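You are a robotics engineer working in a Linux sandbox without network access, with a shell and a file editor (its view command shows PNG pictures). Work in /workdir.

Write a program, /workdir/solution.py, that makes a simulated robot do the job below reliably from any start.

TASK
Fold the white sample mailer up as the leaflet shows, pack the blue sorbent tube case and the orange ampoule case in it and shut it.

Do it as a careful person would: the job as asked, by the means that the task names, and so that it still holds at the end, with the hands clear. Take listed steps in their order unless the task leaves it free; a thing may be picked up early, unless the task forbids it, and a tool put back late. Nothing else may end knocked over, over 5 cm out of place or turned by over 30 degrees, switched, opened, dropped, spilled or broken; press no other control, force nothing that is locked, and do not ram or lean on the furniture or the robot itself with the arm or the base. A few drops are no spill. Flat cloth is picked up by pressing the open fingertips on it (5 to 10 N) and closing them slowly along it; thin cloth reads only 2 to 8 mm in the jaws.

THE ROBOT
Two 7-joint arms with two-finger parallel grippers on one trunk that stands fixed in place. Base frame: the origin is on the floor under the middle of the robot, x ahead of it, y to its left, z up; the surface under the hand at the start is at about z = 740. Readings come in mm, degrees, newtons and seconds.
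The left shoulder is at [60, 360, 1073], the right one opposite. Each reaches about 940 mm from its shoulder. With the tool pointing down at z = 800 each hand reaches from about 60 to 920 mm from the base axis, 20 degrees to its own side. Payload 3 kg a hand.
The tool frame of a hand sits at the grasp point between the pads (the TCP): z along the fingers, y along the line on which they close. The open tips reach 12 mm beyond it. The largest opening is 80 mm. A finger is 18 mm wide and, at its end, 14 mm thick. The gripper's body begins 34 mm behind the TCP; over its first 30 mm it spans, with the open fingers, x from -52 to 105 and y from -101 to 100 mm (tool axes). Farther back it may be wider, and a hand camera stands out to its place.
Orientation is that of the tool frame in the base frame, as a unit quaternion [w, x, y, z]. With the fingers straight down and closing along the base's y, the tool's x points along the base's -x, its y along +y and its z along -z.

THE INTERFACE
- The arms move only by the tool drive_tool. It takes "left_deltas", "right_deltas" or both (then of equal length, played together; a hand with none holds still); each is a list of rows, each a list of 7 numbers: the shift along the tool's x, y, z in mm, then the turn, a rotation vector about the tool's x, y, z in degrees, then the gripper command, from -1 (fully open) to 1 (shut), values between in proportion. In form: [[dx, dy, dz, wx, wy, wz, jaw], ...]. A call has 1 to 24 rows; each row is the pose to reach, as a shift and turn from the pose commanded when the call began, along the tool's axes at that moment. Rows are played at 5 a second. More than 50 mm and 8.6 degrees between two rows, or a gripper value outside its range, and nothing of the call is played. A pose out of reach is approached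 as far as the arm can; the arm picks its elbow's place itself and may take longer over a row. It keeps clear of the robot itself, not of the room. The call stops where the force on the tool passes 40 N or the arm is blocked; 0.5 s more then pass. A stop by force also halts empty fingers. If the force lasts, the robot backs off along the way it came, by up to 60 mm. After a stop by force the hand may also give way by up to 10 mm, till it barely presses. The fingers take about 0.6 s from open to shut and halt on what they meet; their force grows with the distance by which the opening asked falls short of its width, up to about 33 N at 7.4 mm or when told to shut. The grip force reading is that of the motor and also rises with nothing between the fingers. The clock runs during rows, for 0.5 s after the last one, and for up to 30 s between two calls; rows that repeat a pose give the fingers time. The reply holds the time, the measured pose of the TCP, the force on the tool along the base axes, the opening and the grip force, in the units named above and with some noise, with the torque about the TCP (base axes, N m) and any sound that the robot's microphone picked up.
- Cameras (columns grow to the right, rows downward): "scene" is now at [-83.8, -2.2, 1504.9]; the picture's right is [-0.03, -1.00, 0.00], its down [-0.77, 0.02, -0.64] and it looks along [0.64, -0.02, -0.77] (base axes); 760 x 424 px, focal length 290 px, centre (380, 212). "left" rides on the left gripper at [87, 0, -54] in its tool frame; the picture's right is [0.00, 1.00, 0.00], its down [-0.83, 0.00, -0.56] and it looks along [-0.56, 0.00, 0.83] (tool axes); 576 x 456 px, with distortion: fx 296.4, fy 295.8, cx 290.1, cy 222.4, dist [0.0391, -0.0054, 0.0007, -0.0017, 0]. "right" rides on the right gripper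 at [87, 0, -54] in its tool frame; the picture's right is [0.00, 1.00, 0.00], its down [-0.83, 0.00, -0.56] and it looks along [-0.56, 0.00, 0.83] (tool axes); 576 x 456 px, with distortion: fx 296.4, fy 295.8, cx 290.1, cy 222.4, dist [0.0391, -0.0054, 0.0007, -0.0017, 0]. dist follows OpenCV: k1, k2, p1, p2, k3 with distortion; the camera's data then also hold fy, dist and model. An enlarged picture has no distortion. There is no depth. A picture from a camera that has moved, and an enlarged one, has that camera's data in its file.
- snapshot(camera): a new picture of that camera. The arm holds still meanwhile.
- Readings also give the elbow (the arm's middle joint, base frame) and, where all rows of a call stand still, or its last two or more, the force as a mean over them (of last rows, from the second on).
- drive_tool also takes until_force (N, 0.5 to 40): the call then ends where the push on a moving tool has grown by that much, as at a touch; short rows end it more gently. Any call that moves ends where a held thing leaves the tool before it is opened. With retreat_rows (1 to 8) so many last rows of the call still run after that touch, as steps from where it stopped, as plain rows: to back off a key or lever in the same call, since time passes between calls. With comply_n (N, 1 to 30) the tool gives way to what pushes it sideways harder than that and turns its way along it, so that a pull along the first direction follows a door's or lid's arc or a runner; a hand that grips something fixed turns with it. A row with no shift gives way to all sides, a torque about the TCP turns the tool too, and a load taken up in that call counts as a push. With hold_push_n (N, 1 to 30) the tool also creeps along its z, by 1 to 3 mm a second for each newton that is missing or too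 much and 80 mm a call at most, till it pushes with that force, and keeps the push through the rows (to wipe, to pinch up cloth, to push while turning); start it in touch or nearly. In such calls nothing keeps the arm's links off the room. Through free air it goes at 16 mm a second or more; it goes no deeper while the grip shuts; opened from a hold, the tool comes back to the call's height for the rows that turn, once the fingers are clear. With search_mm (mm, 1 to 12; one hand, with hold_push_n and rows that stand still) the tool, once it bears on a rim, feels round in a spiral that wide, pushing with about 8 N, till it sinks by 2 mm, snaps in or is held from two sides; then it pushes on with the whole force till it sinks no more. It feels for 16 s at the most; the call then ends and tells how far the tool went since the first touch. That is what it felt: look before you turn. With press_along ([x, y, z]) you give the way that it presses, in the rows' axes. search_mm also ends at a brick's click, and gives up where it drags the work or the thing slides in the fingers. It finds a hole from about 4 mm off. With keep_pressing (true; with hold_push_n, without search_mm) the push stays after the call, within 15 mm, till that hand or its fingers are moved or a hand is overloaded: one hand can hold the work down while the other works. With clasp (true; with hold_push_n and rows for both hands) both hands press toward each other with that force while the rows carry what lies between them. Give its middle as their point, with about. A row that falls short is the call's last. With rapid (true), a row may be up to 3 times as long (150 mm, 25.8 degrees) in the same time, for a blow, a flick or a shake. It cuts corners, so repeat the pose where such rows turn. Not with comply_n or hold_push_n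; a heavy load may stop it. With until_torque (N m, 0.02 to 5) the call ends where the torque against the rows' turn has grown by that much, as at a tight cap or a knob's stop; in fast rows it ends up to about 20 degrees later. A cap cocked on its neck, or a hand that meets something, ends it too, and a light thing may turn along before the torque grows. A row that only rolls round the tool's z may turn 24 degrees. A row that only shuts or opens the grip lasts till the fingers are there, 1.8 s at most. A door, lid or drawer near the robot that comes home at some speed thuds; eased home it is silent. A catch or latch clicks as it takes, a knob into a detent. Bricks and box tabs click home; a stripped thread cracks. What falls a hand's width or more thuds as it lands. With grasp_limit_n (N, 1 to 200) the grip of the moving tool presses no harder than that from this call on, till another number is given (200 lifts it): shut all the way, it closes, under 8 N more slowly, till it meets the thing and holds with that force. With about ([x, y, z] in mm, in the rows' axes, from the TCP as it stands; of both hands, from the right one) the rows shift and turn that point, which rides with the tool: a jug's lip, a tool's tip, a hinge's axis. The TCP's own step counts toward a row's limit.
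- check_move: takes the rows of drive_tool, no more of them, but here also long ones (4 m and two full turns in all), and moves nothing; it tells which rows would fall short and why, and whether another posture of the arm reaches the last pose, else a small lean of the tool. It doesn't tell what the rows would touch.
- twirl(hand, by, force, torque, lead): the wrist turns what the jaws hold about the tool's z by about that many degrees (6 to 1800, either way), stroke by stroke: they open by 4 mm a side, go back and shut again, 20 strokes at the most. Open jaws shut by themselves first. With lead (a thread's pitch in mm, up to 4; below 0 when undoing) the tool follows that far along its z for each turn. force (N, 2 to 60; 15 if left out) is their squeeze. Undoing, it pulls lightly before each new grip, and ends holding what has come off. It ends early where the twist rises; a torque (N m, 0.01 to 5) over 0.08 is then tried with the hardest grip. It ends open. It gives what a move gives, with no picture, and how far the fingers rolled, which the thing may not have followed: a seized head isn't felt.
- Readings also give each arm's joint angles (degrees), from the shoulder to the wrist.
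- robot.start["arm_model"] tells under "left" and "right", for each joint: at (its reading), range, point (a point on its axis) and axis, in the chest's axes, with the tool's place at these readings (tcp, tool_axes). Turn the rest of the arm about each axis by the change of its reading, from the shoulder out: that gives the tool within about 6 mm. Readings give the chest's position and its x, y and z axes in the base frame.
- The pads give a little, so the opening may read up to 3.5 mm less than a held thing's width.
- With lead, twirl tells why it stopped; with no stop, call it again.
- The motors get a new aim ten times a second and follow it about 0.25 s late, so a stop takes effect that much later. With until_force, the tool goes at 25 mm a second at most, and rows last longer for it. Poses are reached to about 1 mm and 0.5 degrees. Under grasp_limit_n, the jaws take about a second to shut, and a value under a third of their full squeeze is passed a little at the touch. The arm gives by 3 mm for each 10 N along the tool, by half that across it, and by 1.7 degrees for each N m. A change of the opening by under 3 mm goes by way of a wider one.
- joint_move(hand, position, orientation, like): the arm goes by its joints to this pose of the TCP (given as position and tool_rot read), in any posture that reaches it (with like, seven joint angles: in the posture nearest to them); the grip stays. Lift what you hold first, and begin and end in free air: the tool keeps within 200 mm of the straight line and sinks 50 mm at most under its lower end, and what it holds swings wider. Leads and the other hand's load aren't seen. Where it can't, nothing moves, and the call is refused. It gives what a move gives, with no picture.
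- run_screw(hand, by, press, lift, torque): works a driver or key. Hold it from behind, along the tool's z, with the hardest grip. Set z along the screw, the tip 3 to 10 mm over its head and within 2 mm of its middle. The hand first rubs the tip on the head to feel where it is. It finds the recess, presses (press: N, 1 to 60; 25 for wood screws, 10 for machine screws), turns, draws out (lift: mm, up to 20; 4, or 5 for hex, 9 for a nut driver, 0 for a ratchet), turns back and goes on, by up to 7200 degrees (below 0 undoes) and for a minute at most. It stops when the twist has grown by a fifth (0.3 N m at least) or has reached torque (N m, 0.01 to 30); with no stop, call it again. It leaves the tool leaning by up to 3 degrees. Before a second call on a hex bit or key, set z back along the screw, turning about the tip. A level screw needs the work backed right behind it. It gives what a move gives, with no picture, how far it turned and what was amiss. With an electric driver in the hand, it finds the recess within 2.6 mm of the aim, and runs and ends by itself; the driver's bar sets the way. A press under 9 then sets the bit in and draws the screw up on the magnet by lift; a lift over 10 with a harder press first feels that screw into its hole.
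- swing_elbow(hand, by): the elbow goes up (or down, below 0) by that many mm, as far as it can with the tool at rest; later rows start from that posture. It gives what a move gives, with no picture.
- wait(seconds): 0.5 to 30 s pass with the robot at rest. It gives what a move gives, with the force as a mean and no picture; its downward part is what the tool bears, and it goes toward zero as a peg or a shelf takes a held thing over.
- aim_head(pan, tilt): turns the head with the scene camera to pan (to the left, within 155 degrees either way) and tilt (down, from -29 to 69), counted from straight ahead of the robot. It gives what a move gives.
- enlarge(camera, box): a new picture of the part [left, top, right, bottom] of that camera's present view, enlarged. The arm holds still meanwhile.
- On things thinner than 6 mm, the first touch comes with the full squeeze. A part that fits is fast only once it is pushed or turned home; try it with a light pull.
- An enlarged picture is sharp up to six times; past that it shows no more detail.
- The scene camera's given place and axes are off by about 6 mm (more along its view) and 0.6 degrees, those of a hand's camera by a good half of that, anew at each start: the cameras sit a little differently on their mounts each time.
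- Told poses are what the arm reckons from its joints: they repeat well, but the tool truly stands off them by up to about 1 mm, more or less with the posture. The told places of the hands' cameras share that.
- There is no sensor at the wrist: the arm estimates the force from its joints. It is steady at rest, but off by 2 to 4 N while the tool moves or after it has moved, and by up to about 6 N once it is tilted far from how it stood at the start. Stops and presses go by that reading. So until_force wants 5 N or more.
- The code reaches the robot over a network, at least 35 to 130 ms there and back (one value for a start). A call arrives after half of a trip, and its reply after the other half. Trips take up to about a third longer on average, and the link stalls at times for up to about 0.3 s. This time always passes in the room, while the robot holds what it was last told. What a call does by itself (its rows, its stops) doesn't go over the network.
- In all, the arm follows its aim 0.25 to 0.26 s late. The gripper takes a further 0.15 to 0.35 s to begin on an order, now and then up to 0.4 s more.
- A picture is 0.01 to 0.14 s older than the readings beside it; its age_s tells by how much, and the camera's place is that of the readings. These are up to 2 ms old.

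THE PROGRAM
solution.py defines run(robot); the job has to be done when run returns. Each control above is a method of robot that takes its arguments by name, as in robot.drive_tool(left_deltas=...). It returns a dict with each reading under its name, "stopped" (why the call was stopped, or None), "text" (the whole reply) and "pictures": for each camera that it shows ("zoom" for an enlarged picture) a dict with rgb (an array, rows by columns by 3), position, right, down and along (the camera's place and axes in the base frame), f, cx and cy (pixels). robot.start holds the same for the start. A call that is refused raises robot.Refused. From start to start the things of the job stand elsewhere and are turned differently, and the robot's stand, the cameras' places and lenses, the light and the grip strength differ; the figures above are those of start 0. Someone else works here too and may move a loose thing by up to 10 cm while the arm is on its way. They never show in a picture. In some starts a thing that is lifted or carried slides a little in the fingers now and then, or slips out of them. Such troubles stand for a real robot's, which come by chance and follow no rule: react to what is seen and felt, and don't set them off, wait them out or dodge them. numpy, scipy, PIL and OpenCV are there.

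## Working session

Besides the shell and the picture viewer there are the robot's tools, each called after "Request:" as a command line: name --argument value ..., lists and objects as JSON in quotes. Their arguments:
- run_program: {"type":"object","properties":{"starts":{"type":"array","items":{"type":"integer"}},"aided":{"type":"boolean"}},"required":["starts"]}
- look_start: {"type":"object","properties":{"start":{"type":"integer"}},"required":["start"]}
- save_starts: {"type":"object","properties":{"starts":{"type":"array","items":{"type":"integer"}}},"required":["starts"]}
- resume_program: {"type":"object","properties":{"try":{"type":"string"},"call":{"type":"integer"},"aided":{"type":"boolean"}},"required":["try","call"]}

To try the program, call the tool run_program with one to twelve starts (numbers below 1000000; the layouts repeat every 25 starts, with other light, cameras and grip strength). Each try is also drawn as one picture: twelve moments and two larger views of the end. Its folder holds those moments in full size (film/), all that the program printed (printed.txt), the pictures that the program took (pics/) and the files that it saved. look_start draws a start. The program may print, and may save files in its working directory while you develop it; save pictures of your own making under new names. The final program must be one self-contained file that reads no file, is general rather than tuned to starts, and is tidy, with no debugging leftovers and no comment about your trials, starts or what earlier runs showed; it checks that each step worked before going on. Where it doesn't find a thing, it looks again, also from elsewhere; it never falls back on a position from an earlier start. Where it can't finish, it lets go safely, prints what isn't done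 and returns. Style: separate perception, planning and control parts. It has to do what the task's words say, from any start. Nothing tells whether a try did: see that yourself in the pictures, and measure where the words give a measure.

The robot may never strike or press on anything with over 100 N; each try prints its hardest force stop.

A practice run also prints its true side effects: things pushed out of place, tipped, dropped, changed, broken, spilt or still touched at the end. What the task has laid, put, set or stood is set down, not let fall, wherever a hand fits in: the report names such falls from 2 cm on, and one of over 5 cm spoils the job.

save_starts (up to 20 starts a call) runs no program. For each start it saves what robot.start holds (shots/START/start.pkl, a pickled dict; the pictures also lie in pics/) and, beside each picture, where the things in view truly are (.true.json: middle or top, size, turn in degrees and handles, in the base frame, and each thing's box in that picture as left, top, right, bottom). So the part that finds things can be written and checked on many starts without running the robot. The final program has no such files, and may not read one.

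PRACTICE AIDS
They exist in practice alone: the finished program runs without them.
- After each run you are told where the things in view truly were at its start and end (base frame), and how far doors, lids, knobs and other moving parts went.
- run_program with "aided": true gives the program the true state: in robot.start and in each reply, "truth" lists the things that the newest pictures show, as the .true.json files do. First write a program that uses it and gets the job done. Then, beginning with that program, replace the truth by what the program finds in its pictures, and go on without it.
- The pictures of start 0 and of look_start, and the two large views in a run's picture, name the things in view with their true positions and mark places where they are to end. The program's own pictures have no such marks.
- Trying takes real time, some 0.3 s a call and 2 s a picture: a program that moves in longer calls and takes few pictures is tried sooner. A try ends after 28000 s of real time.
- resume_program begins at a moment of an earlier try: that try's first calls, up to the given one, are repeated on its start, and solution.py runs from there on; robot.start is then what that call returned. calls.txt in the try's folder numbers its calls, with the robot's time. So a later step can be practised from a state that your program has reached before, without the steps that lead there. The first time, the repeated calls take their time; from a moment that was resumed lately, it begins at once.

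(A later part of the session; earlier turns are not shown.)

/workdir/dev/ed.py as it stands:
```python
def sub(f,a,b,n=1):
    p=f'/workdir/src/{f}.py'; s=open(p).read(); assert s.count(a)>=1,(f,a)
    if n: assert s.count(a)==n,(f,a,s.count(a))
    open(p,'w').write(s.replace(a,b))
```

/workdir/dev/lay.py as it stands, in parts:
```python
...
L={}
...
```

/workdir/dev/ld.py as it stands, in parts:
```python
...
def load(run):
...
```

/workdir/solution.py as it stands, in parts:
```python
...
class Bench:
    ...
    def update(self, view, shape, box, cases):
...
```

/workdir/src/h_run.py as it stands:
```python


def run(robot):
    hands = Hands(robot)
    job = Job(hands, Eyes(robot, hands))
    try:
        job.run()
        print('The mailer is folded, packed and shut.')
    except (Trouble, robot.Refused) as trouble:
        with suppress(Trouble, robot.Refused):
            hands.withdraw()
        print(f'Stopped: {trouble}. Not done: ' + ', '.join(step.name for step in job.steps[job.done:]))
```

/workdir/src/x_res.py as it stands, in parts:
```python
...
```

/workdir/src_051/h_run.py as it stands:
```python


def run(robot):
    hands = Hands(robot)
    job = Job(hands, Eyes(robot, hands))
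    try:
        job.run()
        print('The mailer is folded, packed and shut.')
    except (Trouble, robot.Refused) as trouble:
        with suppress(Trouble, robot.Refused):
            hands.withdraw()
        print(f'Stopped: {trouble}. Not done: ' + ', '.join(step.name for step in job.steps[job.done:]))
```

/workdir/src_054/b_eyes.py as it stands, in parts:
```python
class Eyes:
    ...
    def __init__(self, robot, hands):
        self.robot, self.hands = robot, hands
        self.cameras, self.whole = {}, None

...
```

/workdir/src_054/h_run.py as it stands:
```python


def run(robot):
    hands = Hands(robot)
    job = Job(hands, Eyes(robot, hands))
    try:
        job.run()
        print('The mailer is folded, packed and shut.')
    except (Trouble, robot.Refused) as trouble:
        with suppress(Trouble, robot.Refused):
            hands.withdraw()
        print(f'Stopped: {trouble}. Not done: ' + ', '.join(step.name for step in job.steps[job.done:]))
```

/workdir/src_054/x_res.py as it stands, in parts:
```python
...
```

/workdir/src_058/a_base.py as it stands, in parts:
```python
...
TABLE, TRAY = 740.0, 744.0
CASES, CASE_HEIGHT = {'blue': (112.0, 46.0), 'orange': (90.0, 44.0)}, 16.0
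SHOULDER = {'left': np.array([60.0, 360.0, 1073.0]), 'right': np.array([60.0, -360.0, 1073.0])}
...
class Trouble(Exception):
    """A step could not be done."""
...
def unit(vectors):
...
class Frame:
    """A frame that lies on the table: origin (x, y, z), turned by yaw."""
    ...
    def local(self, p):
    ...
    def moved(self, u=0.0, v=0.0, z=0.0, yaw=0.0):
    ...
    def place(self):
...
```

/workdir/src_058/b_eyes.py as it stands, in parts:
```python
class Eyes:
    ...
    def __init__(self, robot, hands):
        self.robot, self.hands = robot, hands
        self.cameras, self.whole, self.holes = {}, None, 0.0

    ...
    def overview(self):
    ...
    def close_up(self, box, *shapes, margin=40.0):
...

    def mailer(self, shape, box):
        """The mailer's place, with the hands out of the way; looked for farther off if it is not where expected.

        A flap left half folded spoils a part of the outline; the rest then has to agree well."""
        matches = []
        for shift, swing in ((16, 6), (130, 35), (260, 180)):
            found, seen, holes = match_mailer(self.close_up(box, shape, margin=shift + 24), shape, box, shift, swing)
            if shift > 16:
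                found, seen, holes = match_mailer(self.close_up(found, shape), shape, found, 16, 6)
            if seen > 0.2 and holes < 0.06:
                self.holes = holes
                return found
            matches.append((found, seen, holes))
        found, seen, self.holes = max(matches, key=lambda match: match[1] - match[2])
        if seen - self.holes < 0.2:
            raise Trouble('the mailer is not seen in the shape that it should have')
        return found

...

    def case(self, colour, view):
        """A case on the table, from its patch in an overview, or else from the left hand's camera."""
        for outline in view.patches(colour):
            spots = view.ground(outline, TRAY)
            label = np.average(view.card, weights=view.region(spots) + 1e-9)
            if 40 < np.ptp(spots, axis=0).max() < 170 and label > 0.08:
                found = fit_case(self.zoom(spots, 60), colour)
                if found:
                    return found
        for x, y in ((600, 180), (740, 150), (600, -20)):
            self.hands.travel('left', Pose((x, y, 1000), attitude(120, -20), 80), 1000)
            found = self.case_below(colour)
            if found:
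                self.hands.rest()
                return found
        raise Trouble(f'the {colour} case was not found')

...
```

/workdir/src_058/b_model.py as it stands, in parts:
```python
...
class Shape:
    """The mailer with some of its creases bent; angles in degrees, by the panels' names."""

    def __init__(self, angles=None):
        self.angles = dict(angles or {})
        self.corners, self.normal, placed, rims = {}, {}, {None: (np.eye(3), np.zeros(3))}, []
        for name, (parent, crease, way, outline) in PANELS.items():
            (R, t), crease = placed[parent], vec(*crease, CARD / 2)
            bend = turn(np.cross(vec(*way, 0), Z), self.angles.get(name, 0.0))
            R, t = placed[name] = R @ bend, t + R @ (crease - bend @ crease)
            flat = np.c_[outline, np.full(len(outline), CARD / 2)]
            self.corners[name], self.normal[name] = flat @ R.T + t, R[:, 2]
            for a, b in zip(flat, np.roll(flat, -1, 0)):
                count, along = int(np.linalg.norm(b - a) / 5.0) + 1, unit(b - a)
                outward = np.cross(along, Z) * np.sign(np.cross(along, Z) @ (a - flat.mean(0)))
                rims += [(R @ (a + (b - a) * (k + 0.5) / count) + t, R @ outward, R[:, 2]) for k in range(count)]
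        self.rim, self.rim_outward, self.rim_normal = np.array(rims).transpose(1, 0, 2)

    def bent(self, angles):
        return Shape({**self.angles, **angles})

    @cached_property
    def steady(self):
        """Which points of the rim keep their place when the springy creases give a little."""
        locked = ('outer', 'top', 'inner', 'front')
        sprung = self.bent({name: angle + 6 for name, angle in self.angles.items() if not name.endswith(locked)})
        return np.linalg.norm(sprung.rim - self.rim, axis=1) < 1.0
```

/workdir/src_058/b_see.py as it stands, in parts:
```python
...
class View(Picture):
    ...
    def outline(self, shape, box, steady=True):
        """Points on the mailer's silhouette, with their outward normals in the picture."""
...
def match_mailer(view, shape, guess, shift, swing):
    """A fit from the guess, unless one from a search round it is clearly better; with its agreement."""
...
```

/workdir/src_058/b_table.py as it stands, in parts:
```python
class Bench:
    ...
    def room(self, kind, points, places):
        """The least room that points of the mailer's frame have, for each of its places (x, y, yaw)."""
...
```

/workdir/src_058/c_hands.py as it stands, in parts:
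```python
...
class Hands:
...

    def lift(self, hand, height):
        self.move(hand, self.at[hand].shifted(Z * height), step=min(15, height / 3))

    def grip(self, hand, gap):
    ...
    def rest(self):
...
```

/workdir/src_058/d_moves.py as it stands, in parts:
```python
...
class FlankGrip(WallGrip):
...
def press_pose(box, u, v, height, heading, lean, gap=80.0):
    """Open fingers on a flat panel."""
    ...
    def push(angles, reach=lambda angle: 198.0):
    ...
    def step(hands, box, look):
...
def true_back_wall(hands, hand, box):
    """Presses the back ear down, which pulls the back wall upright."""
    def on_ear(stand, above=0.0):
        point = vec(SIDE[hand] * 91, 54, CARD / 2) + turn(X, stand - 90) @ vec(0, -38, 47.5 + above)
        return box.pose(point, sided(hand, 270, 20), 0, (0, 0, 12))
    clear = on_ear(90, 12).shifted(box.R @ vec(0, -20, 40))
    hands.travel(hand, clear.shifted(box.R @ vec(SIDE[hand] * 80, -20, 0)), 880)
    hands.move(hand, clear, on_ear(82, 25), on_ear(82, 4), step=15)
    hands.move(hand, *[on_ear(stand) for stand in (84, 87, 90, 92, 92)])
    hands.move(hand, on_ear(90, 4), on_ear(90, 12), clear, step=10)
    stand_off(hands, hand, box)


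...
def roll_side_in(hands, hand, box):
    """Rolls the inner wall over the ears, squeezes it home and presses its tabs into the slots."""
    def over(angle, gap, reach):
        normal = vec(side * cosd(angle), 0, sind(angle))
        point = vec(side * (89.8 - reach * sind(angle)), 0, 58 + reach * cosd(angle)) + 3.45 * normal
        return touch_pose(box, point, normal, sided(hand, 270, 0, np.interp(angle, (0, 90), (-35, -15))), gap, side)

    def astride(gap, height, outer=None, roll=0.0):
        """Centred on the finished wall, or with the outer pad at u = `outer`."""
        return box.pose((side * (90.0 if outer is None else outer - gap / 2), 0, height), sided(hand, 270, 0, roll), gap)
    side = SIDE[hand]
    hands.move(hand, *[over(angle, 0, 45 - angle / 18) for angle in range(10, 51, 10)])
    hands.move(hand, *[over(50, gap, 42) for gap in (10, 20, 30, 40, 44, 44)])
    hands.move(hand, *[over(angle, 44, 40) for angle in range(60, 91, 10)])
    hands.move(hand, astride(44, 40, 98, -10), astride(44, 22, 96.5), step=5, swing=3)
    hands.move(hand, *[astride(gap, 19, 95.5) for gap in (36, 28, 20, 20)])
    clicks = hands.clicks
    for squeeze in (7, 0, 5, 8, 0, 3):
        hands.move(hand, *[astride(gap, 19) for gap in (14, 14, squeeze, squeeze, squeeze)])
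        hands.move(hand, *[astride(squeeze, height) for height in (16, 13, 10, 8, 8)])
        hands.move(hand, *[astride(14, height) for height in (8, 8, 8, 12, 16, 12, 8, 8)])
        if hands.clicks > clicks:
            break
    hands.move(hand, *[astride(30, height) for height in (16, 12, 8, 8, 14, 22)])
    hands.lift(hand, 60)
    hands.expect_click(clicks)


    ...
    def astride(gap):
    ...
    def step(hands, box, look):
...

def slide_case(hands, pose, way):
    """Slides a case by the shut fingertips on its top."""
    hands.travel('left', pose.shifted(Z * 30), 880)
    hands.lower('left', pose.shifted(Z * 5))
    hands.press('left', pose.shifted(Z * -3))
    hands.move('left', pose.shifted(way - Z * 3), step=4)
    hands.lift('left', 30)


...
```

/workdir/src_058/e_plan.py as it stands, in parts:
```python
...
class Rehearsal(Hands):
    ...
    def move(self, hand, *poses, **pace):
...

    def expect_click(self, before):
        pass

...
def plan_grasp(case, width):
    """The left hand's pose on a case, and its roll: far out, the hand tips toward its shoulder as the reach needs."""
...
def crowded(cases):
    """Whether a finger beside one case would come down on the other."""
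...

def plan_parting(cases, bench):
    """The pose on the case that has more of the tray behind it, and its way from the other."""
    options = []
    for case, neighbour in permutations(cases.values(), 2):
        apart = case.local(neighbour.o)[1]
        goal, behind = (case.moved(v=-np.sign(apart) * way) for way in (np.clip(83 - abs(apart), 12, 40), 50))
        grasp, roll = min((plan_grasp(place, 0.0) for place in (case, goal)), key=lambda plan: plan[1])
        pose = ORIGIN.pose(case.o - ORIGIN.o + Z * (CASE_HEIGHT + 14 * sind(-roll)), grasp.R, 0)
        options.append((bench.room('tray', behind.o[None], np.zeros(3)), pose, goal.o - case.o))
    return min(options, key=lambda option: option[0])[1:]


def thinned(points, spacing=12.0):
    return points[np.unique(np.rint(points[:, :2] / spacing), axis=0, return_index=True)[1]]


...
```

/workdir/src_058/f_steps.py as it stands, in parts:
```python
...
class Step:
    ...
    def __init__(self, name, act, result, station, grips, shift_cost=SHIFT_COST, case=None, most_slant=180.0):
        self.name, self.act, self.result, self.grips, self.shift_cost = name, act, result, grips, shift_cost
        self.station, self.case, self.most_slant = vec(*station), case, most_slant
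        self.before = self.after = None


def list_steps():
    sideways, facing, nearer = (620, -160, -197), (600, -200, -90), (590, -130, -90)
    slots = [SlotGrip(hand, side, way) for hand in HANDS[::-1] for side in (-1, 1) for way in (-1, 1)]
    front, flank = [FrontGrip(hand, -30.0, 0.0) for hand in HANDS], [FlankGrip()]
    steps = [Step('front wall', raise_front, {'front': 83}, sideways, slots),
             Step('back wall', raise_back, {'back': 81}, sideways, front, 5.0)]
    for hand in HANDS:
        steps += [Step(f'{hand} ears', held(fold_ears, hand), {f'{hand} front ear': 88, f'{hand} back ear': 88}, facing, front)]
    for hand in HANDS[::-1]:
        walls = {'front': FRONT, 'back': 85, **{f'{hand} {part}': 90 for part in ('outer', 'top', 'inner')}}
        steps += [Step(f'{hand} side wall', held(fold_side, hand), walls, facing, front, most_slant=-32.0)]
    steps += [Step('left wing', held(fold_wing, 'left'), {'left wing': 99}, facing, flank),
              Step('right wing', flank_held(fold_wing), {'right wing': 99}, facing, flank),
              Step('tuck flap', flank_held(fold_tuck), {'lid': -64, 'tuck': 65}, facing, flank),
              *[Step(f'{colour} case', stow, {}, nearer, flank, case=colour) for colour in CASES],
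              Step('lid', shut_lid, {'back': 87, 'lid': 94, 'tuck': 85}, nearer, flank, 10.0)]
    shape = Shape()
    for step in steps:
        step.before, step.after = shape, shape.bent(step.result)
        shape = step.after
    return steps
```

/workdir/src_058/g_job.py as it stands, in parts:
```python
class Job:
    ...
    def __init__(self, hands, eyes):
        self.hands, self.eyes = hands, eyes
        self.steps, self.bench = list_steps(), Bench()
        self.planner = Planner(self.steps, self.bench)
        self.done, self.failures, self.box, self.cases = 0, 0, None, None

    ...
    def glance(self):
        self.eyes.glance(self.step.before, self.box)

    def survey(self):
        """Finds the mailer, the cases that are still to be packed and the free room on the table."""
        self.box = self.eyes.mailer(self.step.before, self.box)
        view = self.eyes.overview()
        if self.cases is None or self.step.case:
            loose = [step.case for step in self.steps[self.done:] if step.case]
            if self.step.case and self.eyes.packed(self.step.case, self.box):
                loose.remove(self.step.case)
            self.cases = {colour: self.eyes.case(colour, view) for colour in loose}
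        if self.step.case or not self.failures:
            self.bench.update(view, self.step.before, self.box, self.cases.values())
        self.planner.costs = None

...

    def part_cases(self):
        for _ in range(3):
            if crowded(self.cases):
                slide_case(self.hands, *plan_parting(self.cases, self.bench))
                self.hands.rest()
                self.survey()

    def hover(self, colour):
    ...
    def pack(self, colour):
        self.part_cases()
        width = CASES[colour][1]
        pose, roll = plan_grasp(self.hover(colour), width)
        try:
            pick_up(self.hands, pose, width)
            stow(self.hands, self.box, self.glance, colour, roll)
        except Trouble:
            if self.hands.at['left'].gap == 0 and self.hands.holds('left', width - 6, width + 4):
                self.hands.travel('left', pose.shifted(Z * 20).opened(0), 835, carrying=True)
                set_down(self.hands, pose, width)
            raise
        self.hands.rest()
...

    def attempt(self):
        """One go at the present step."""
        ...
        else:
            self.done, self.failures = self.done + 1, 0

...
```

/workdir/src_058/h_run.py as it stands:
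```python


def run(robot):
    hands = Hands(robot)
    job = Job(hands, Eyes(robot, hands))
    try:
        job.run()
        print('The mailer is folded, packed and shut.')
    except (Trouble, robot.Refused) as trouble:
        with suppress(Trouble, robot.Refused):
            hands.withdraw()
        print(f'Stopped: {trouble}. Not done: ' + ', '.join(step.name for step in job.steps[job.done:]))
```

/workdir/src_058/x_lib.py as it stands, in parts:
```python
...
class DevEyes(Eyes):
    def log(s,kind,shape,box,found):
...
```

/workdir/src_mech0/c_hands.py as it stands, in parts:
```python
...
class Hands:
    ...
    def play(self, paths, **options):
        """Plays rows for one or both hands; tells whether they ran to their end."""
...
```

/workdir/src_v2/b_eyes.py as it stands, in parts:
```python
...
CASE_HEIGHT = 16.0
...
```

```bash
cd /workdir && grep -n -A32 'tuck flap ok' runs/058_start82/notes.txt | cut -c1-170; python3 - <<'E'
import pickle,numpy as np
np.set_printoptions(precision=1,suppress=True,linewidth=200)
exec(open('/workdir/src/a_base.py').read())
for run,a,b in (('058_start82',376,412),('058_start91',352,375)):
  D=pickle.load(open(f'/workdir/runs/{run}/log.pkl','rb'))
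  for r in D['log']:
    if a<=r['n']<=b:
        S=[s for s in D['shots'] if s['n']<r['n'] and any(k.startswith('blue') for k in s['truth'])]; t=[v for k,v in S[-1]['truth'].items() if k.startswith('blue')][0]
        B=Frame(*t['centre'][:2],t['yaw'],TRAY); h='left'
        w,x,y,z=r[h+'_tool_rot']; R=Rotation.from_quat([x,y,z,w]).as_matrix(); p=np.array(r[h+'_position'])
        print(r['n'],t['centre'],B.local(p+12*R[:,2]),'z',R[:,2]@B.R*57,'F',np.array(r[h+'_force'])@B.R,r[h+'_finger_gap'],r['left_grip_force'],np.round(r[h+'_joint angles']).astype(int),'STOP' if r['stopped'] else '')
E
```

```text
75:[386] t=828 tuck flap ok  F9 
76-[387] mailer moved [ 0.2  0.1 -0. ] err [-0.1  0.2  0.2] agree [0.82, 0.01]
77-[390] case blue [852.2  96.9  79.2] err [ 1.4 -1.6] 0.2
78-[391] case orange [769.8 112.5  79.2] err [ 1.7 -0.9] 0.2
79-[393] below blue [851.4  98.3  79. ] err [ 0.2 -2.6] -0.0
80-[399] t=850 blue case no  F9 lt=84 li=95
81-[400] mailer moved [-0.1 -0.   0. ] err [-0.1  0.1  0.2] agree [0.82, 0.01]
82-[403] case blue [873.9  92.4  78.9] err [ 0.9 -1.9] -0.1
83-[404] case orange [769.9 112.5  79.2] err [ 1.7 -0.8] 0.2
84-[406] below blue [873.8  93.5  78.9] err [-0.1 -2.3] -0.1
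85-[408] > left hand out of reach, approached as far as the arm can: row 2 (row 2: the arm is stretched; short by 13.0 mm
86-[411] t=866 blue case no  F3 lt=84 li=95
87-[412] mailer moved [ 0.   0.1 -0. ] err [-0.1  0.2  0.2] agree [0.81, 0.01]
88-[415] case blue [873.8  92.6  78.9] err [ 0.8 -2.1] -0.1
89-[416] case orange [770.  112.5  79.2] err [ 1.7 -0.7] 0.2
90-[418] below blue [873.7  93.6  78.9] err [-0.1 -2.4] -0.1
91-[420] > left hand out of reach, approached as far as the arm can: row 2 (row 2: the arm is stretched; short by 13.0 mm
92-[423] t=884 blue case no  F3 lt=84 li=95
93-[424] mailer moved [0. 0. 0.] err [-0.1  0.2  0.2] agree [0.82, 0.01]
94-[427] case blue [873.8  92.4  78.9] err [ 1. -2.] -0.1
95-[428] case orange [769.9 112.5  79.3] err [ 1.7 -0.8] 0.3
96-[430] below blue [873.9  93.5  78.9] err [-0.1 -2.1] -0.1
97-[432] > left hand out of reach, approached as far as the arm can: row 2 (row 2: the arm is stretched; short by 13.0 mm
98-[435] t=901 blue case no  F4 lt=84 li=95
99-[436] mailer moved [ 0.   0.1 -0. ] err [-0.1  0.3  0.2] agree [0.82, 0.01]
100-[439] case blue [873.8  92.6  78.9] err [ 0.8 -2.1] -0.1
101-[440] case orange [770.  112.5  79.2] err [ 1.7 -0.7] 0.2
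102-[442] below blue [873.8  93.8  78.7] err [-0.4 -2.3] -0.3
103-[444] > left hand out of reach, approached as far as the arm can: row 2 (row 2: the arm is stretched; short by 13.0 mm
104-[447] t=918 blue case no  F3 lt=84 li=95
376 [854.0, 98.0, 752.0] [ 242.2 -239.5   37.5] z [ -4.7  23.6 -51.7] F [-1.7 -2.6  6.7] 9.4 34.5 [ 38  42   4 104 -53  23  88] 
377 [854.0, 98.0, 752.0] [ 242.4 -239.4   37.4] z [ -4.6  23.6 -51.7] F [-1.2 -2.9  6.5] 9.4 34.1 [ 38  42   4 104 -53  23  88] 
378 [854.0, 98.0, 752.0] [ 242.3 -238.9   37.5] z [ -4.5  23.6 -51.7] F [-1.2 -1.7  6.2] 9.4 34.4 [ 38  42   4 104 -53  23  88] 
379 [854.0, 98.0, 752.0] [ 242.3 -238.8   37.5] z [ -4.5  23.6 -51.7] F [-0.6 -1.2  5.4] 9.4 34.0 [ 38  42   4 104 -53  23  88] 
380 [854.0, 98.0, 752.0] [ 241.3 -238.9   37.7] z [ -4.5  23.6 -51.7] F [ 0.1 -2.2  2.1] 9.4 34.0 [ 38  42   4 104 -53  23  88] 
381 [854.0, 98.0, 752.0] [ 241.4 -238.4   37.7] z [ -4.5  23.6 -51.7] F [ 0.3 -1.2  1.6] 30.4 0.0 [ 38  42   4 104 -53  23  88] 
382 [854.0, 98.0, 752.0] [ 241.3 -238.6   97.4] z [ -4.5  23.6 -51.7] F [0.5 0.1 0.7] 30.4 0.1 [ 36  35   7 107 -48  27  82] 
383 [854.0, 98.0, 752.0] [ 241.3 -238.8   97.5] z [ -4.5  23.6 -51.7] F [0.3 0.7 1.9] 30.4 0.0 [ 36  35   7 107 -48  27  83] 
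384 [854.0, 98.0, 752.0] [-146.1 -460.6  284.4] z [ -0.    0.1 -57. ] F [ 0.3 -1.4  0.3] 80.0 0.1 [  2 -30   2 153   2  57   4] 
392 [854.0, 98.0, 752.0] [ 1.  -1.4 80.6] z [ -0.3  12.7 -55.6] F [-0.4  0.2 -0.6] 80.0 0.1 [ 13  67  11  51 -15  50 -76] 
394 [854.0, 98.0, 752.0] [ 0.6 -2.4 35.8] z [ -0.3  12.7 -55.6] F [ 1.2 -1.5  2.3] 66.0 0.0 [ 13  72  11  48 -16  48 -76] 
395 [854.0, 98.0, 752.0] [ 1.3 -2.2 11. ] z [ -0.3  12.7 -55.6] F [0.6 0.3 2.4] 66.0 0.2 [ 14  76  11  44 -16  48 -77] 
396 [854.0, 98.0, 752.0] [ 1.2 -0.7 14.9] z [  0.   13.  -55.5] F [0.5 0.1 9.1] 0.0 26.6 [ 14  76  11  44 -16  48 -77] 
397 [854.0, 98.0, 752.0] [ 1.2 -0.8 15.1] z [  0.   13.  -55.5] F [ 0.2 -1.1  3.4] 30.0 0.1 [ 14  76  11  45 -16  48 -77] 
398 [854.0, 98.0, 752.0] [-0.3 -8.9 40. ] z [ -0.1  13.1 -55.5] F [1.  0.4 0.9] 30.0 0.2 [ 12  69  11  54 -16  45 -76] 
399 [854.0, 98.0, 752.0] [-147.3 -460.8  284.4] z [  0.1   0.  -57. ] F [ 1.  -1.5  1.8] 80.0 0.1 [  0 -30   4 153   3  57   2] 
405 [876.0, 93.0, 752.0] [ 1.  -2.3 83.2] z [  9.7  14.3 -54.3] F [ 0.4 -0.5  0.1] 80.0 0.1 [  9  74  18  39 -10  52 -82] 
407 [876.0, 93.0, 752.0] [ 0.2 -2.2 39.6] z [  9.7  14.7 -54.2] F [-1.   0.2  0.7] 66.0 0.0 [ 12  84  18  28 -10  53 -84] 
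408 [876.0, 93.0, 752.0] [-0.6 -3.9 26.3] z [  9.6  14.8 -54.2] F [ 0.3 -0.4  1.8] 66.0 0.2 [ 13  84  14  29  -5  52 -85] 
409 [876.0, 93.0, 752.0] [-0.7 -4.  26.2] z [  9.6  14.8 -54.2] F [ 0.1 -0.5  2.4] 66.0 0.1 [ 12  84  14  29  -5  52 -85] 
410 [876.0, 93.0, 752.0] [ -5.3 -12.1  54.2] z [  9.7  14.7 -54.2] F [ 2.3 -0.5  0.7] 66.0 0.1 [ 11  71  11  48  -2  45 -85] 
411 [876.0, 93.0, 752.0] [-146.5 -483.4  284. ] z [ -0.    0.2 -57. ] F [-0.7 -1.1  2.2] 80.0 0.1 [  7 -30  -2 153  -1  57   6] 
352 [688.0, 91.0, 752.0] [ 122.8 -155.7   99.8] z [  3.2  23.8 -51.7] F [ 0.2  1.2 -0.3] 30.4 0.1 [ 36  28   4 118 -52  22  86] 
353 [688.0, 91.0, 752.0] [-269.4 -226.8  284. ] z [  0.3   0.2 -57. ] F [0.2 0.5 0.9] 80.1 0.1 [  8 -30  -3 153  -2  56   6] 
359 [688.0, 91.0, 752.0] [ 1.7 -2.4 73.8] z [  0.    0.2 -57. ] F [-0.3  0.5  0.7] 80.1 0.0 [ 18  41   6  96  -6  44 -56] 
361 [666.0, 94.0, 752.0] [ 4.5 21.4 28.8] z [  0.    0.2 -57. ] F [-0.6 -1.   0.9] 66.0 0.0 [ 18  46   6  94  -7  40 -56] 
362 [666.0, 94.0, 752.0] [ 4.  21.5 15.9] z [  0.   0. -57.] F [-0.7  0.4  2.6] 66.0 0.0 [ 18  48   6  93  -7  39 -56] STOP
363 [666.0, 94.0, 752.0] [ 4.1 21.5 16. ] z [  0.    0.2 -57. ] F [-0.6  0.1  2. ] 66.0 0.2 [ 18  48   6  94  -7  39 -56] 
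364 [666.0, 94.0, 752.0] [ 3.9 21.2 46. ] z [  0.    0.2 -57. ] F [1.  0.7 1.3] 66.0 0.1 [ 18  44   6  95  -7  41 -56] 
365 [666.0, 94.0, 752.0] [-259.4 -210.4  283.8] z [  0.1  -0.1 -57. ] F [1.4 1.4 0.6] 80.1 0.1 [  4 -29   1 153   1  57   4] 
371 [659.0, 95.0, 752.0] [ 2.6 -2.6 46.8] z [ -0.2  -0.2 -57. ] F [0.1 1.3 2. ] 0.0 15.7 [ 17  40   8 102  -8  38 -55] 
372 [659.0, 95.0, 752.0] [ 2.7 -2.7 20.7] z [ -0.2  -0.2 -57. ] F [-0.2  0.5  1.6] 0.0 16.1 [ 17  43   7 101  -8  36 -54] 
373 [659.0, 95.0, 752.0] [ 2.7 -2.1 15.8] z [  0.    0.2 -57. ] F [-0.   0.5  6.8] 0.0 16.3 [ 17  44   7 101  -9  36 -54] 
374 [659.0, 95.0, 752.0] [ 3.  25.6 15.9] z [ -0.2   0.  -57. ] F [-0.2 -1.3  7.5] 0.0 16.0 [ 17  47   7  94  -8  39 -56] 
375 [659.0, 95.0, 752.0] [ 2.4 25.6 42.7] z [ -0.1  -0.1 -57. ] F [0.9 0.3 0. ] 0.0 15.9 [ 16  44   8  96  -8  41 -56] 
```

```bash
cd /workdir && cat > dev/t2.py <<'E'
import sys; sys.path.insert(0,'/workdir/dev')
from pl import *
for s in range(25):
    T=L[s]; t=f'{s} '
    for n,c in (('blue sorbent tube case','blue'),('orange ampoule case','orange')):
        f=Frame(*T[n]['centre'][:2],T[n]['yaw'],TRAY); p,roll=plan_grasp(f,CASES[c][1])
        t+=f" {c} {f.place()} d{np.linalg.norm((f.o-SHOULDER['left'])[:2]):.0f} roll {roll:.0f} tilt {np.degrees(np.arccos(-p.R[2,2])):.0f}"
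    print(t)
E
python3 dev/t2.py
```

```text
0  blue [584. 268.  52.] d532 roll 0 tilt 0 orange [650. 215.  52.] d608 roll 0 tilt 0
1  blue [733. 247.  61.] d682 roll 0 tilt 0 orange [807. 207.  61.] d763 roll 0 tilt 0
2  blue [ 854.  158. -109.] d819 roll -8 tilt 8 orange [ 774.  186. -109.] d735 roll 0 tilt 0
3  blue [623. 193.  58.] d587 roll 0 tilt 0 orange [695. 149.  58.] d669 roll 0 tilt 0
4  blue [772. 163. -60.] d739 roll 0 tilt 0 orange [699. 122. -60.] d682 roll 0 tilt 0
5  blue [ 673.  170. -141.] d642 roll 0 tilt 0 orange [ 621.  236. -141.] d575 roll 0 tilt 0
6  blue [616. 188.  -2.] d582 roll 0 tilt 0 orange [613. 104.  -2.] d609 roll 0 tilt 0
7  blue [ 854.   98. -101.] d836 roll -14 tilt 14 orange [ 771.  114. -101.] d752 roll 0 tilt 0
8  blue [ 657.   95. -132.] d653 roll 0 tilt 0 orange [ 595.  152. -132.] d574 roll 0 tilt 0
9  blue [642. 120. -73.] d630 roll 0 tilt 0 orange [561.  96. -73.] d566 roll 0 tilt 0
10  blue [716. 184.  71.] d679 roll 0 tilt 0 orange [796. 157.  71.] d763 roll 0 tilt 0
11  blue [604.  18. -43.] d643 roll 0 tilt 0 orange [546. -43. -43.] d631 roll 0 tilt 0
12  blue [511.  80. 150.] d531 roll 0 tilt 0 orange [552. 153. 150.] d534 roll 0 tilt 0
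13  blue [835. 170. -98.] d798 roll -2 tilt 2 orange [752. 182. -98.] d715 roll 0 tilt 0
14  blue [606. 127.  73.] d594 roll 0 tilt 0 orange [687. 103.  73.] d678 roll 0 tilt 0
15  blue [715. 107. -98.] d702 roll 0 tilt 0 orange [631. 119. -98.] d620 roll 0 tilt 0
16  blue [688.  91. -83.] d683 roll 0 tilt 0 orange [604.  81. -83.] d611 roll 0 tilt 0
17  blue [621. 294.  -8.] d565 roll 0 tilt 0 orange [609. 211.  -8.] d569 roll 0 tilt 0
18  blue [744. 225. -34.] d697 roll 0 tilt 0 orange [696. 156. -34.] d668 roll 0 tilt 0
19  blue [621. 149. 166.] d599 roll 0 tilt 0 orange [642. 230. 166.] d596 roll 0 tilt 0
20  blue [645. 140.  48.] d625 roll 0 tilt 0 orange [707.  84.  48.] d703 roll 0 tilt 0
21  blue [ 807.   69. -114.] d802 roll -3 tilt 3 orange [ 730.  103. -114.] d718 roll 0 tilt 0
22  blue [659.  68. 173.] d666 roll 0 tilt 0 orange [669. 151. 173.] d644 roll 0 tilt 0
23  blue [554. 243. -80.] d508 roll 0 tilt 0 orange [471. 229. -80.] d431 roll 0 tilt 0
24  blue [643. 133. 152.] d626 roll 0 tilt 0 orange [683. 207. 152.] d642 roll 0 tilt 0
```

```bash
cd /workdir && cat > /tmp/e2.py <<'E'
exec(open('/workdir/dev/ed.py').read())
s=open('/workdir/src/e_plan.py').read()
a=s.index('def plan_parting'); b=s.index('def thinned')
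s=s[:a]+'''def far_out(case):
    """Whether the hand would have to tip so far that one finger barely meets the case."""
    return plan_grasp(case, 46.0)[1] < -5


def plan_slide(cases, bench):
    """A case and the way to slide it, if one lies too far out or too near the other for a sound grip."""
    for colour, case in cases.items():
        if far_out(case):
            way = 26.0 * unit((SHOULDER['left'] - case.o) * (1, 1, 0))
            if crowded({**cases, colour: case.moved(*way @ case.R)}):
                return next(neighbour for neighbour in cases.values() if neighbour is not case), way
            return case, way
    if not crowded(cases):
        return None
    options = []
    for case, neighbour in permutations(cases.values(), 2):
        apart = case.local(neighbour.o)[1]
        goal, behind = (case.moved(v=-np.sign(apart) * way) for way in (np.clip(83 - abs(apart), 12, 40), 50))
        options.append(((far_out(goal), bench.room('tray', behind.o[None], np.zeros(3))), case, goal.o - case.o))
    return min(options, key=lambda option: option[0])[1:]


'''+s[b:]
s=s.replace("def expect_click(self, before):","def expect_click(self):")
open('/workdir/src/e_plan.py','w').write(s)
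sub('d_moves','''def slide_case(hands, pose, way):
    """Slides a case by the shut fingertips on its top."""
''','''def slide_case(hands, case, way):
    """Slides a case by the shut fingertips on its top; far out, the hand leans toward its shoulder."""
    x, y, _ = SHOULDER['left'] - case.o
    heading, lean = np.degrees(np.arctan2(y, x)) - case.yaw, np.interp(np.hypot(x, y), (700, 850), (0, 22))
    pose = press_pose(case, 0, 0, CASE_HEIGHT, heading, lean, 0)
''')
sub('d_moves','''    clicks = hands.clicks
    for squeeze in (7, 0, 5, 8, 0, 3):
        hands.move(hand, *[astride(gap, 19) for gap in (14, 14, squeeze, squeeze, squeeze)])
        hands.move(hand, *[astride(squeeze, height) for height in (16, 13, 10, 8, 8)])
        hands.move(hand, *[astride(14, height) for height in (8, 8, 8, 12, 16, 12, 8, 8)])
        if hands.clicks > clicks:
            break
    hands.move(hand, *[astride(30, height) for height in (16, 12, 8, 8, 14, 22)])
    hands.lift(hand, 60)
    hands.expect_click(clicks)
''','''    for squeeze in (7, 0, 5, 8, 0, 3):
        hands.push(hand, *[astride(gap, 19) for gap in (14, 14, squeeze, squeeze, squeeze)])
        hands.push(hand, *[astride(squeeze, height) for height in (16, 13, 10, 8, 8)])
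        hands.push(hand, *[astride(14, height) for height in (8, 8, 8, 12, 16, 12, 8, 8)])
        if hands.clicks:
            break
    hands.push(hand, *[astride(30, height) for height in (16, 12, 8, 8, 14, 22)])
    hands.move(hand, astride(30, 82), step=15)
    hands.expect_click()
''')
sub('d_moves','''    hands.move(hand, clear, on_ear(82, 25), on_ear(82, 4), step=15)
    hands.move(hand, *[on_ear(stand) for stand in (84, 87, 90, 92, 92)])
    hands.move(hand, on_ear(90, 4), on_ear(90, 12), clear, step=10)
''','''    hands.move(hand, clear, on_ear(82, 25), on_ear(82, 4), step=15)
    hands.push(hand, *[on_ear(stand) for stand in (84, 87, 90, 92, 92)])
    hands.move(hand, on_ear(90, 12), clear, step=10)
''')
sub('c_hands','''    def lift(self, hand, height):''','''    def push(self, hand, *poses):
        """A move against the card, in which a stop only means that it has pressed hard enough."""
        with suppress(Trouble):
            self.move(hand, *poses)

    def lift(self, hand, height):''')
sub('c_hands','''    def expect_click(self, before):
        if self.clicks == before:''','''    def expect_click(self):
        if not self.clicks:''')
sub('b_model','''    """The mailer with some of its creases bent; angles in degrees, by the panels' names."""

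    def __init__(self, angles=None):
        self.angles = dict(angles or {})
''','''    """The mailer with some of its creases bent; angles in degrees, by the panels' names. Loose ones may stand anyhow."""

    def __init__(self, angles=None, loose=()):
        self.angles, self.loose = dict(angles or {}), loose
''')
sub('b_model','''        locked = ('outer', 'top', 'inner', 'front')
        sprung = self.bent({name: angle + 6 for name, angle in self.angles.items() if not name.endswith(locked)})
''','''        springy = [name for name in self.angles if not name.endswith(('outer', 'top', 'inner', 'front'))]
        sprung = self.bent({name: self.angles.get(name, 0) + 6 for name in (*springy, *self.loose)})
''')
sub('f_steps','self.before = self.after = None','self.before = self.midway = self.after = None')
sub('f_steps','''        step.before, step.after = shape, shape.bent(step.result)
''','''        moving = [name for name, angle in step.result.items() if abs(angle - shape.angles.get(name, 0)) > 10]
        step.before, step.midway, step.after = shape, Shape(shape.angles, moving), shape.bent(step.result)
''')
s=open('/workdir/src/b_eyes.py').read()
a=s.index('    def mailer('); b=s.index('    def case(')
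s=s[:a]+'''    def mailer(self, shape, box):
        """The mailer's place, with the hands out of the way; looked for farther off if it is not where expected."""
        for shift, swing in ((16, 6), (130, 35), (260, 180)):
            found, seen, holes = match_mailer(self.close_up(box, shape, margin=shift + 24), shape, box, shift, swing)
            if shift > 16:
                found, seen, holes = match_mailer(self.close_up(found, shape), shape, found, 16, 6)
            if seen > 0.2 and holes < 0.06:
                return found
        raise Trouble('the mailer is not seen in the shape that it should have')

    def glance(self, shape, box):
        """Makes sure, with a hand over the mailer, that it still lies where it did."""
        if self.close_up(box, shape).holes(shape, box, 8) > 0.12:
            raise Trouble('the mailer is not where it was')

'''+s[b:]
s=s.replace("self.cameras, self.whole, self.holes = {}, None, 0.0","self.cameras, self.whole = {}, None")
open('/workdir/src/b_eyes.py','w').write(s)
sub('g_job',"self.done, self.failures, self.box, self.cases = 0, 0, None, None","self.done, self.failures, self.shape, self.box, self.cases = 0, 0, None, None, None")
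sub('g_job',"self.eyes.glance(self.step.before, self.box)\n","""self.eyes.glance(self.shape, self.box)

    def locate(self):
        \"\"\"Finds the mailer; if a fold has been left half done, by the rest of its outline.\"\"\"
        try:
            self.shape, self.box = self.step.before, self.eyes.mailer(self.step.before, self.box)
        except Trouble:
            self.shape, self.box = self.step.midway, self.eyes.mailer(self.step.midway, self.box)
""")
sub('g_job',"""        self.box = self.eyes.mailer(self.step.before, self.box)
        view = self.eyes.overview()""","""        self.locate()
        view = self.eyes.overview()""")
sub('g_job','''    def part_cases(self):
        for _ in range(3):
            if crowded(self.cases):
                slide_case(self.hands, *plan_parting(self.cases, self.bench))
                self.hands.rest()
                self.survey()
''','''    def arrange_cases(self):
        for _ in range(4):
            slide = plan_slide(self.cases, self.bench)
            if not slide:
                return
            slide_case(self.hands, *slide)
            self.hands.rest()
            self.survey()
''')
sub('g_job','self.part_cases()','self.arrange_cases()')
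sub('g_job','self.done, self.failures = self.done + 1, 0','self.done, self.failures, self.hands.clicks = self.done + 1, 0, 0')
E
python3 /tmp/e2.py && ./mk.sh && cat dev/rs.py; python3 dev/pl.py 0
```

```text
# rs.py RUN_startN CALL STEP : builds solution.py to resume there
exec(open('/workdir/dev/ld.py').read())
D=load(sys.argv[1]); view(D,D['shots'][1]); C=D['cams']['scene']; s=[s for s in D['shots'] if s['n']<=int(sys.argv[2])+1 and 'found' in s][-1]
open('/workdir/src/x_tmp.py','w').write(open('/workdir/src/x_res.py').read()+(sys.argv[4]+'\n' if len(sys.argv)>4 else '')+f"def run(robot): resume(robot,{sys.argv[3]},{s['found'].tolist()},{D['offset'].tolist()},{[C.card.tolist(),C.table.tolist()]})\n")
os.system('/workdir/mk.sh x_tmp.py')
0.3747272491455078
0 edge 350 [ 546. -134.  -93.] |0r>(620,-180,-190) c0 s0 |2l>(600,-180,-90) c0 s0
1.3392469882965088
```

```bash
cd /workdir && python3 dev/rs.py 058_start85 254 5 "LASTSTEP=6" && tail -3 solution.py | cut -c1-200
```

```text
    finally: pickle.dump(dict(log=R.log,shots=R.shots),open('log.pkl','wb')); open('notes.txt','w').write('\n'.join(R.lines)+'\n')
LASTSTEP=6
def run(robot): resume(robot,5,[600.0226601341608, -176.65027994947314, 270.42767247541394],[1.3845294575021017, 1.9094174078983028, 2.44962905184393, 0.1699099205438258, -0.046681421635623915, 0.4778
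```

Request:
resume_program --try "058_start85" --call 254 --aided true

```text
start 85: the program ran to its end; ended at 699 s after 73 calls; force stops 1, the hardest at 40 N; side effects: none; picture: runs/059_start85/film.png
truly, at the start (base frame, mm): white sample mailer middle [653.0, -156.0, 741.0], turned 167.0 degrees; blue sorbent tube case middle [716.0, 184.0, 752.0], turned 71.0 degrees; white sample mailer inside top [653.0, -160.0, 743.0], turned 167.0 degrees; orange ampoule case middle [796.0, 157.0, 752.0], turned 71.0 degrees; white sample mailer right lid wing middle [516.0, -295.0, 741.0], turned to 0.0 degrees (shut 90.0, open 0.0); white sample mailer right back ear middle [524.0, -211.0, 741.0], turned to 0.0 degrees (shut 90.0, open 0.0); white sample mailer lid middle [617.0, -318.0, 741.0], turned to -0.0 degrees (shut 90.0, open 0.0); white sample mailer back wall middle [635.0, -238.0, 741.0], turned to -0.0 degrees (shut 90.0, open 0.0); white sample mailer right outer wall middle [534.0, -129.0, 741.0], turned to -0.0 degrees (shut 90.0, open 0.0); white sample mailer right wall top middle [502.0, -122.0, 741.0], turned to 0.0 degrees (shut 90.0, open 0.0); white sample mailer tuck flap middle [599.0, -394.0, 741.0], turned to -0.0 degrees (shut 90.0, open 0.0); white sample mailer right inner wall middle [470.0, -115.0, 741.0], turned to 0.0 degrees (shut 90.0, open 0.0); white sample mailer left lid wing middle [718.0, -341.0, 741.0], turned to 0.0 degrees (shut 90.0, open 0.0); white sample mailer right front ear middle [561.0, -51.0, 741.0], turned to -0.0 degrees (shut 90.0, open 0.0); white sample mailer left back ear middle [746.0, -262.0, 741.0], turned to 0.0 degrees (shut 90.0, open 0.0); white sample mailer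 front wall middle [672.0, -75.0, 741.0], turned to 0.0 degrees (shut 90.0, open 0.0)
truly, at the end (base frame, mm): white sample mailer middle [602.0, -176.0, 741.0], turned -89.0 degrees; blue sorbent tube case middle [716.0, 184.0, 752.0], turned 71.0 degrees; white sample mailer inside top [606.0, -176.0, 743.0], turned -89.0 degrees; orange ampoule case middle [796.0, 157.0, 752.0], turned 71.0 degrees; white sample mailer right lid wing middle [661.0, -279.0, 853.0], turned to -0.3 degrees (shut 90.0, open 0.0); white sample mailer right wall top middle [603.0, -266.0, 801.0], turned to 88.4 degrees (shut 90.0, open 0.0); white sample mailer right front ear middle [572.0, -267.0, 770.0], turned to 89.4 degrees (shut 90.0, open 0.0); white sample mailer right outer wall middle [603.0, -270.0, 771.0], turned to 89.5 degrees (shut 90.0, open 0.0); white sample mailer right inner wall middle [603.0, -263.0, 772.0], turned to 90.9 degrees (shut 90.0, open 0.0); white sample mailer tuck flap middle [664.0, -175.0, 931.0], turned to 0.6 degrees (shut 90.0, open 0.0); white sample mailer front wall middle [547.0, -177.0, 771.0], turned to 88.2 degrees (shut 90.0, open 0.0); white sample mailer lid middle [660.0, -176.0, 853.0], turned to -1.5 degrees (shut 90.0, open 0.0)
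truly, parts that move: white sample mailer right lid wing turns from 90 (shut) to 0 (open) degrees: 0 at the start, -0.4 to 0.1 on the way, -0.3 at the end; white sample mailer right back ear turns from 90 (shut) to 0 (open) degrees: 0 at the start, -30.7 to 143 on the way, 89.5 at the end; white sample mailer lid turns from 90 (shut) to 0 (open) degrees: -0 at the start, -5.8 to 12.8 on the way, -1.5 at the end; white sample mailer back wall turns from 90 (shut) to 0 (open) degrees: -0 at the start, -0 to 148.8 on the way, 88.4 at the end; white sample mailer right outer wall turns from 90 (shut) to 0 (open) degrees: -0 at the start, -0.3 to 90.4 on the way, 89.5 at the end; white sample mailer right wall top turns from 90 (shut) to 0 (open) degrees: 0 at the start, -0.6 to 92.3 on the way, 88.4 at the end; white sample mailer tuck flap turns from 90 (shut) to 0 (open) degrees: -0 at the start, -0 to 3.6 on the way, 0.6 at the end; white sample mailer right inner wall turns from 90 (shut) to 0 (open) degrees: 0 at the start, 0 to 106.8 on the way, 90.9 at the end
```

```bash
cd /workdir && cat runs/059_start85/notes.txt | cut -c1-170; python3 dev/rs.py 058_start82 386 9 "LASTSTEP=10"
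```

```text
[2] match 16 [0.52, 0.36]
[3] match 130 [0.64, 0.35]
[4] match 16 [0.54, 0.35]
[5] match 260 [0.67, 0.33]
[6] match 16 [0.54, 0.35]
[7] mailer moved [-1.3  0.9 -0.2] err [-0.6 -0.1  0.2] agree [0.78, 0.04]
[9] case blue [714.  183.   71.5] err [-1.6  1.6] 0.5
[10] case orange [793.1 156.4  71.5] err [-1.5  2.6] 0.5
[12] glance moved [0. 0. 0.] err [-0.6 -0.1  0.3] agree [0, 0]
[16] glance moved [0. 0. 0.] err [-0.6 -1.1  0.3] agree [0, 0]
[34] > heard: click, click
[46] mailer moved [0.2 0.5 0.2] err [-0.4 -0.6  0.4] agree [0.84, 0.01]
[47] change 1.00
[47] t=648 left side wall ok  F32 F=88
[48] mailer moved [-0.2 -0.   0. ] err [-0.6 -0.6  0.5] agree [0.82, 0.0]
[51] glance moved [0. 0. 0.] err [-0.6 -0.6  0.5] agree [0, 0]
[55] glance moved [0. 0. 0.] err [-0.4 -0.6 -0.1] agree [0, 0]
[72] mailer moved [0.1 0.1 0.3] err [-0.6 -0.5  0.1] agree [0.88, 0.01]
[73] change 1.00
[73] t=699 left wing ok  F8 
```

Request:
resume_program --try "058_start82" --call 386 --aided true

```text
start 82: the program ran to its end; ended at 929 s after 73 calls; force stops 1, the hardest at 40 N; side effects: none; picture: runs/060_start82/film.png
truly, at the start (base frame, mm): white sample mailer middle [647.0, -219.0, 741.0], turned -127.0 degrees; blue sorbent tube case middle [854.0, 98.0, 752.0], turned -101.0 degrees; white sample mailer inside top [651.0, -222.0, 743.0], turned -127.0 degrees; orange ampoule case middle [771.0, 114.0, 752.0], turned -101.0 degrees; white sample mailer right inner wall middle [534.0, -369.0, 741.0], turned to 0.0 degrees (shut 90.0, open 0.0); white sample mailer right wall top middle [553.0, -344.0, 741.0], turned to 0.0 degrees (shut 90.0, open 0.0); white sample mailer right outer wall middle [573.0, -317.0, 741.0],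 turned to -0.0 degrees (shut 90.0, open 0.0); white sample mailer right back ear middle [644.0, -360.0, 741.0], turned to 0.0 degrees (shut 90.0, open 0.0); white sample mailer right front ear middle [513.0, -260.0, 741.0], turned to -0.0 degrees (shut 90.0, open 0.0); white sample mailer right lid wing middle [717.0, -402.0, 741.0], turned to 0.0 degrees (shut 90.0, open 0.0); white sample mailer back wall middle [714.0, -270.0, 741.0], turned to -0.0 degrees (shut 90.0, open 0.0); white sample mailer front wall middle [581.0, -169.0, 741.0], turned to 0.0 degrees (shut 90.0, open 0.0); white sample mailer lid middle [779.0, -319.0, 741.0], turned to -0.0 degrees (shut 90.0, open 0.0); white sample mailer tuck flap middle [842.0, -367.0, 741.0], turned to -0.0 degrees (shut 90.0, open 0.0); white sample mailer left back ear middle [782.0, -178.0, 741.0], turned to 0.0 degrees (shut 90.0, open 0.0); white sample mailer left outer wall middle [722.0, -121.0, 741.0], turned to -0.0 degrees (shut 90.0, open 0.0)
truly, at the end (base frame, mm): white sample mailer middle [606.0, -185.0, 741.0], turned -90.0 degrees; blue sorbent tube case middle [610.0, -185.0, 751.0], turned -90.0 degrees; white sample mailer inside top [610.0, -185.0, 743.0], turned -90.0 degrees; orange ampoule case middle [609.0, -184.0, 767.0], turned -89.0 degrees; white sample mailer right wall top middle [606.0, -275.0, 801.0], turned to 88.3 degrees (shut 90.0, open 0.0); white sample mailer right front ear middle [574.0, -275.0, 771.0], turned to 89.4 degrees (shut 90.0, open 0.0); white sample mailer right outer wall middle [606.0, -278.0, 771.0], turned to 89.5 degrees (shut 90.0, open 0.0); white sample mailer right inner wall middle [606.0, -271.0, 772.0], turned to 91.0 degrees (shut 90.0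, open 0.0); white sample mailer right back ear middle [639.0, -275.0, 772.0], turned to 89.4 degrees (shut 90.0, open 0.0); white sample mailer right lid wing middle [708.0, -264.0, 839.0], turned to 97.3 degrees (shut 90.0, open 0.0); white sample mailer front wall middle [550.0, -185.0, 771.0], turned to 87.8 degrees (shut 90.0, open 0.0)
truly, parts that move: white sample mailer right inner wall turns from 90 (shut) to 0 (open) degrees: 0 at the start, 0 to 107.6 on the way, 91 at the end; white sample mailer right wall top turns from 90 (shut) to 0 (open) degrees: 0 at the start, -0.4 to 89.8 on the way, 88.3 at the end; white sample mailer right outer wall turns from 90 (shut) to 0 (open) degrees: -0 at the start, -0.2 to 90.5 on the way, 89.5 at the end; white sample mailer right back ear turns from 90 (shut) to 0 (open) degrees: 0 at the start, -27.8 to 144.5 on the way, 89.4 at the end; white sample mailer right front ear turns from 90 (shut) to 0 (open) degrees: -0 at the start, -6.6 to 149.6 on the way, 89.4 at the end; white sample mailer right lid wing turns from 90 (shut) to 0 (open) degrees: 0 at the start, -0.3 to 172 on the way, 97.3 at the end; white sample mailer back wall turns from 90 (shut) to 0 (open) degrees: -0 at the start, -0.1 to 148.2 on the way, 83.7 at the end; white sample mailer front wall turns from 90 (shut) to 0 (open) degrees: 0 at the start, 0 to 139.3 on the way, 87.8 at the end
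```

```bash
cd /workdir && cat runs/060_start82/notes.txt | cut -c1-170
```

```text
[2] mailer moved [-0.  0.  0.] err [-0.1  0.2  0.3] agree [0.82, 0.01]
[5] case blue [852.   96.9  79.2] err [ 1.5 -1.8] 0.2
[6] case orange [769.8 112.5  79.2] err [ 1.7 -0.9] 0.2
[13] mailer moved [-0.  0. -0.] err [-0.1  0.2  0.3] agree [0.84, 0.01]
[16] case blue [852.   97.   79.2] err [ 1.4 -1.8] 0.2
[17] case orange [745.6 119.7  79.3] err [ 1.3 -0.1] 0.3
[24] mailer moved [ 0. -0. -0.] err [-0.1  0.2  0.3] agree [0.85, 0.01]
[27] case blue [830.2 104.3  78.9] err [ 1.  -1.6] -0.1
[28] case orange [745.6 119.8  79.2] err [ 1.3 -0.1] 0.2
[35] mailer moved [ 0.  0. -0.] err [-0.1  0.2  0.2] agree [0.84, 0.01]
[38] case blue [817.8 108.1  78.6] err [ 1.1 -1. ] -0.4
[39] case orange [732.  124.6  78.9] err [1.3 0.3] -0.1
[41] below blue [817.2 109.9  78.3] err [-0.5 -1.9] -0.7
[47] glance moved [0. 0. 0.] err [0.1 0.2 0.2] agree [0, 0]
[53] t=900 blue case ok  F6 
[54] mailer moved [ 0.  -0.5 -0. ] err [-0.1 -0.3  0.2] agree [0.83, 0.0]
[57] case orange [732.  124.6  78.9] err [1.3 0.3] -0.1
[59] below orange [729.6 127.   78.8] err [-0.5 -2.6] -0.2
[65] glance moved [0. 0. 0.] err [ 0.1 -0.1  0.1] agree [0, 0]
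[73] t=929 orange case ok  F4 
```

```bash
cd /workdir && cat > /tmp/e3.py <<'E'
exec(open('/workdir/dev/ed.py').read())
sub('e_plan','46.0)[1] < -5','46.0)[1] < -6')
sub('e_plan','way = 26.0 * unit','way = 27.0 * unit')
sub('b_model','''        springy = [name for name in self.angles if not name.endswith(('outer', 'top', 'inner', 'front'))]
        sprung = self.bent({name: self.angles.get(name, 0) + 6 for name in (*springy, *self.loose)})
''','''        play = {name: 6 for name in self.angles if not name.endswith(('outer', 'top', 'inner', 'front'))}
        play.update(dict.fromkeys(self.loose, 45))
        sprung = self.bent({name: self.angles.get(name, 0) + angle for name, angle in play.items()})
''')
E
python3 /tmp/e3.py; python3 dev/rs.py 054_start61 358 5 "LASTSTEP=5"; ./mk.sh h_run.py "" ; awk 'length>120{print FILENAME":"FNR": "length}' src/[a-h]*.py; python3 -m pyflakes solution.py 2>&1 | head; python3 dev/rs.py 054_start61 358 5 "LASTSTEP=5"
```

```text
src/b_eyes.py:11: 129
src/b_eyes.py:14: 129
src/b_model.py:43: 121
src/b_see.py:42: 124
src/b_see.py:46: 127
src/b_see.py:64: 126
src/b_see.py:80: 123
src/b_see.py:85: 122
src/b_see.py:197: 125
src/c_hands.py:84: 122
src/d_moves.py:216: 125
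src/d_moves.py:314: 121
src/d_moves.py:415: 122
src/d_moves.py:420: 123
src/d_moves.py:422: 125
src/d_moves.py:423: 130
src/e_plan.py:46: 127
src/e_plan.py:47: 122
src/e_plan.py:165: 129
src/f_steps.py:23: 128
python3.13: No module named pyflakes
```

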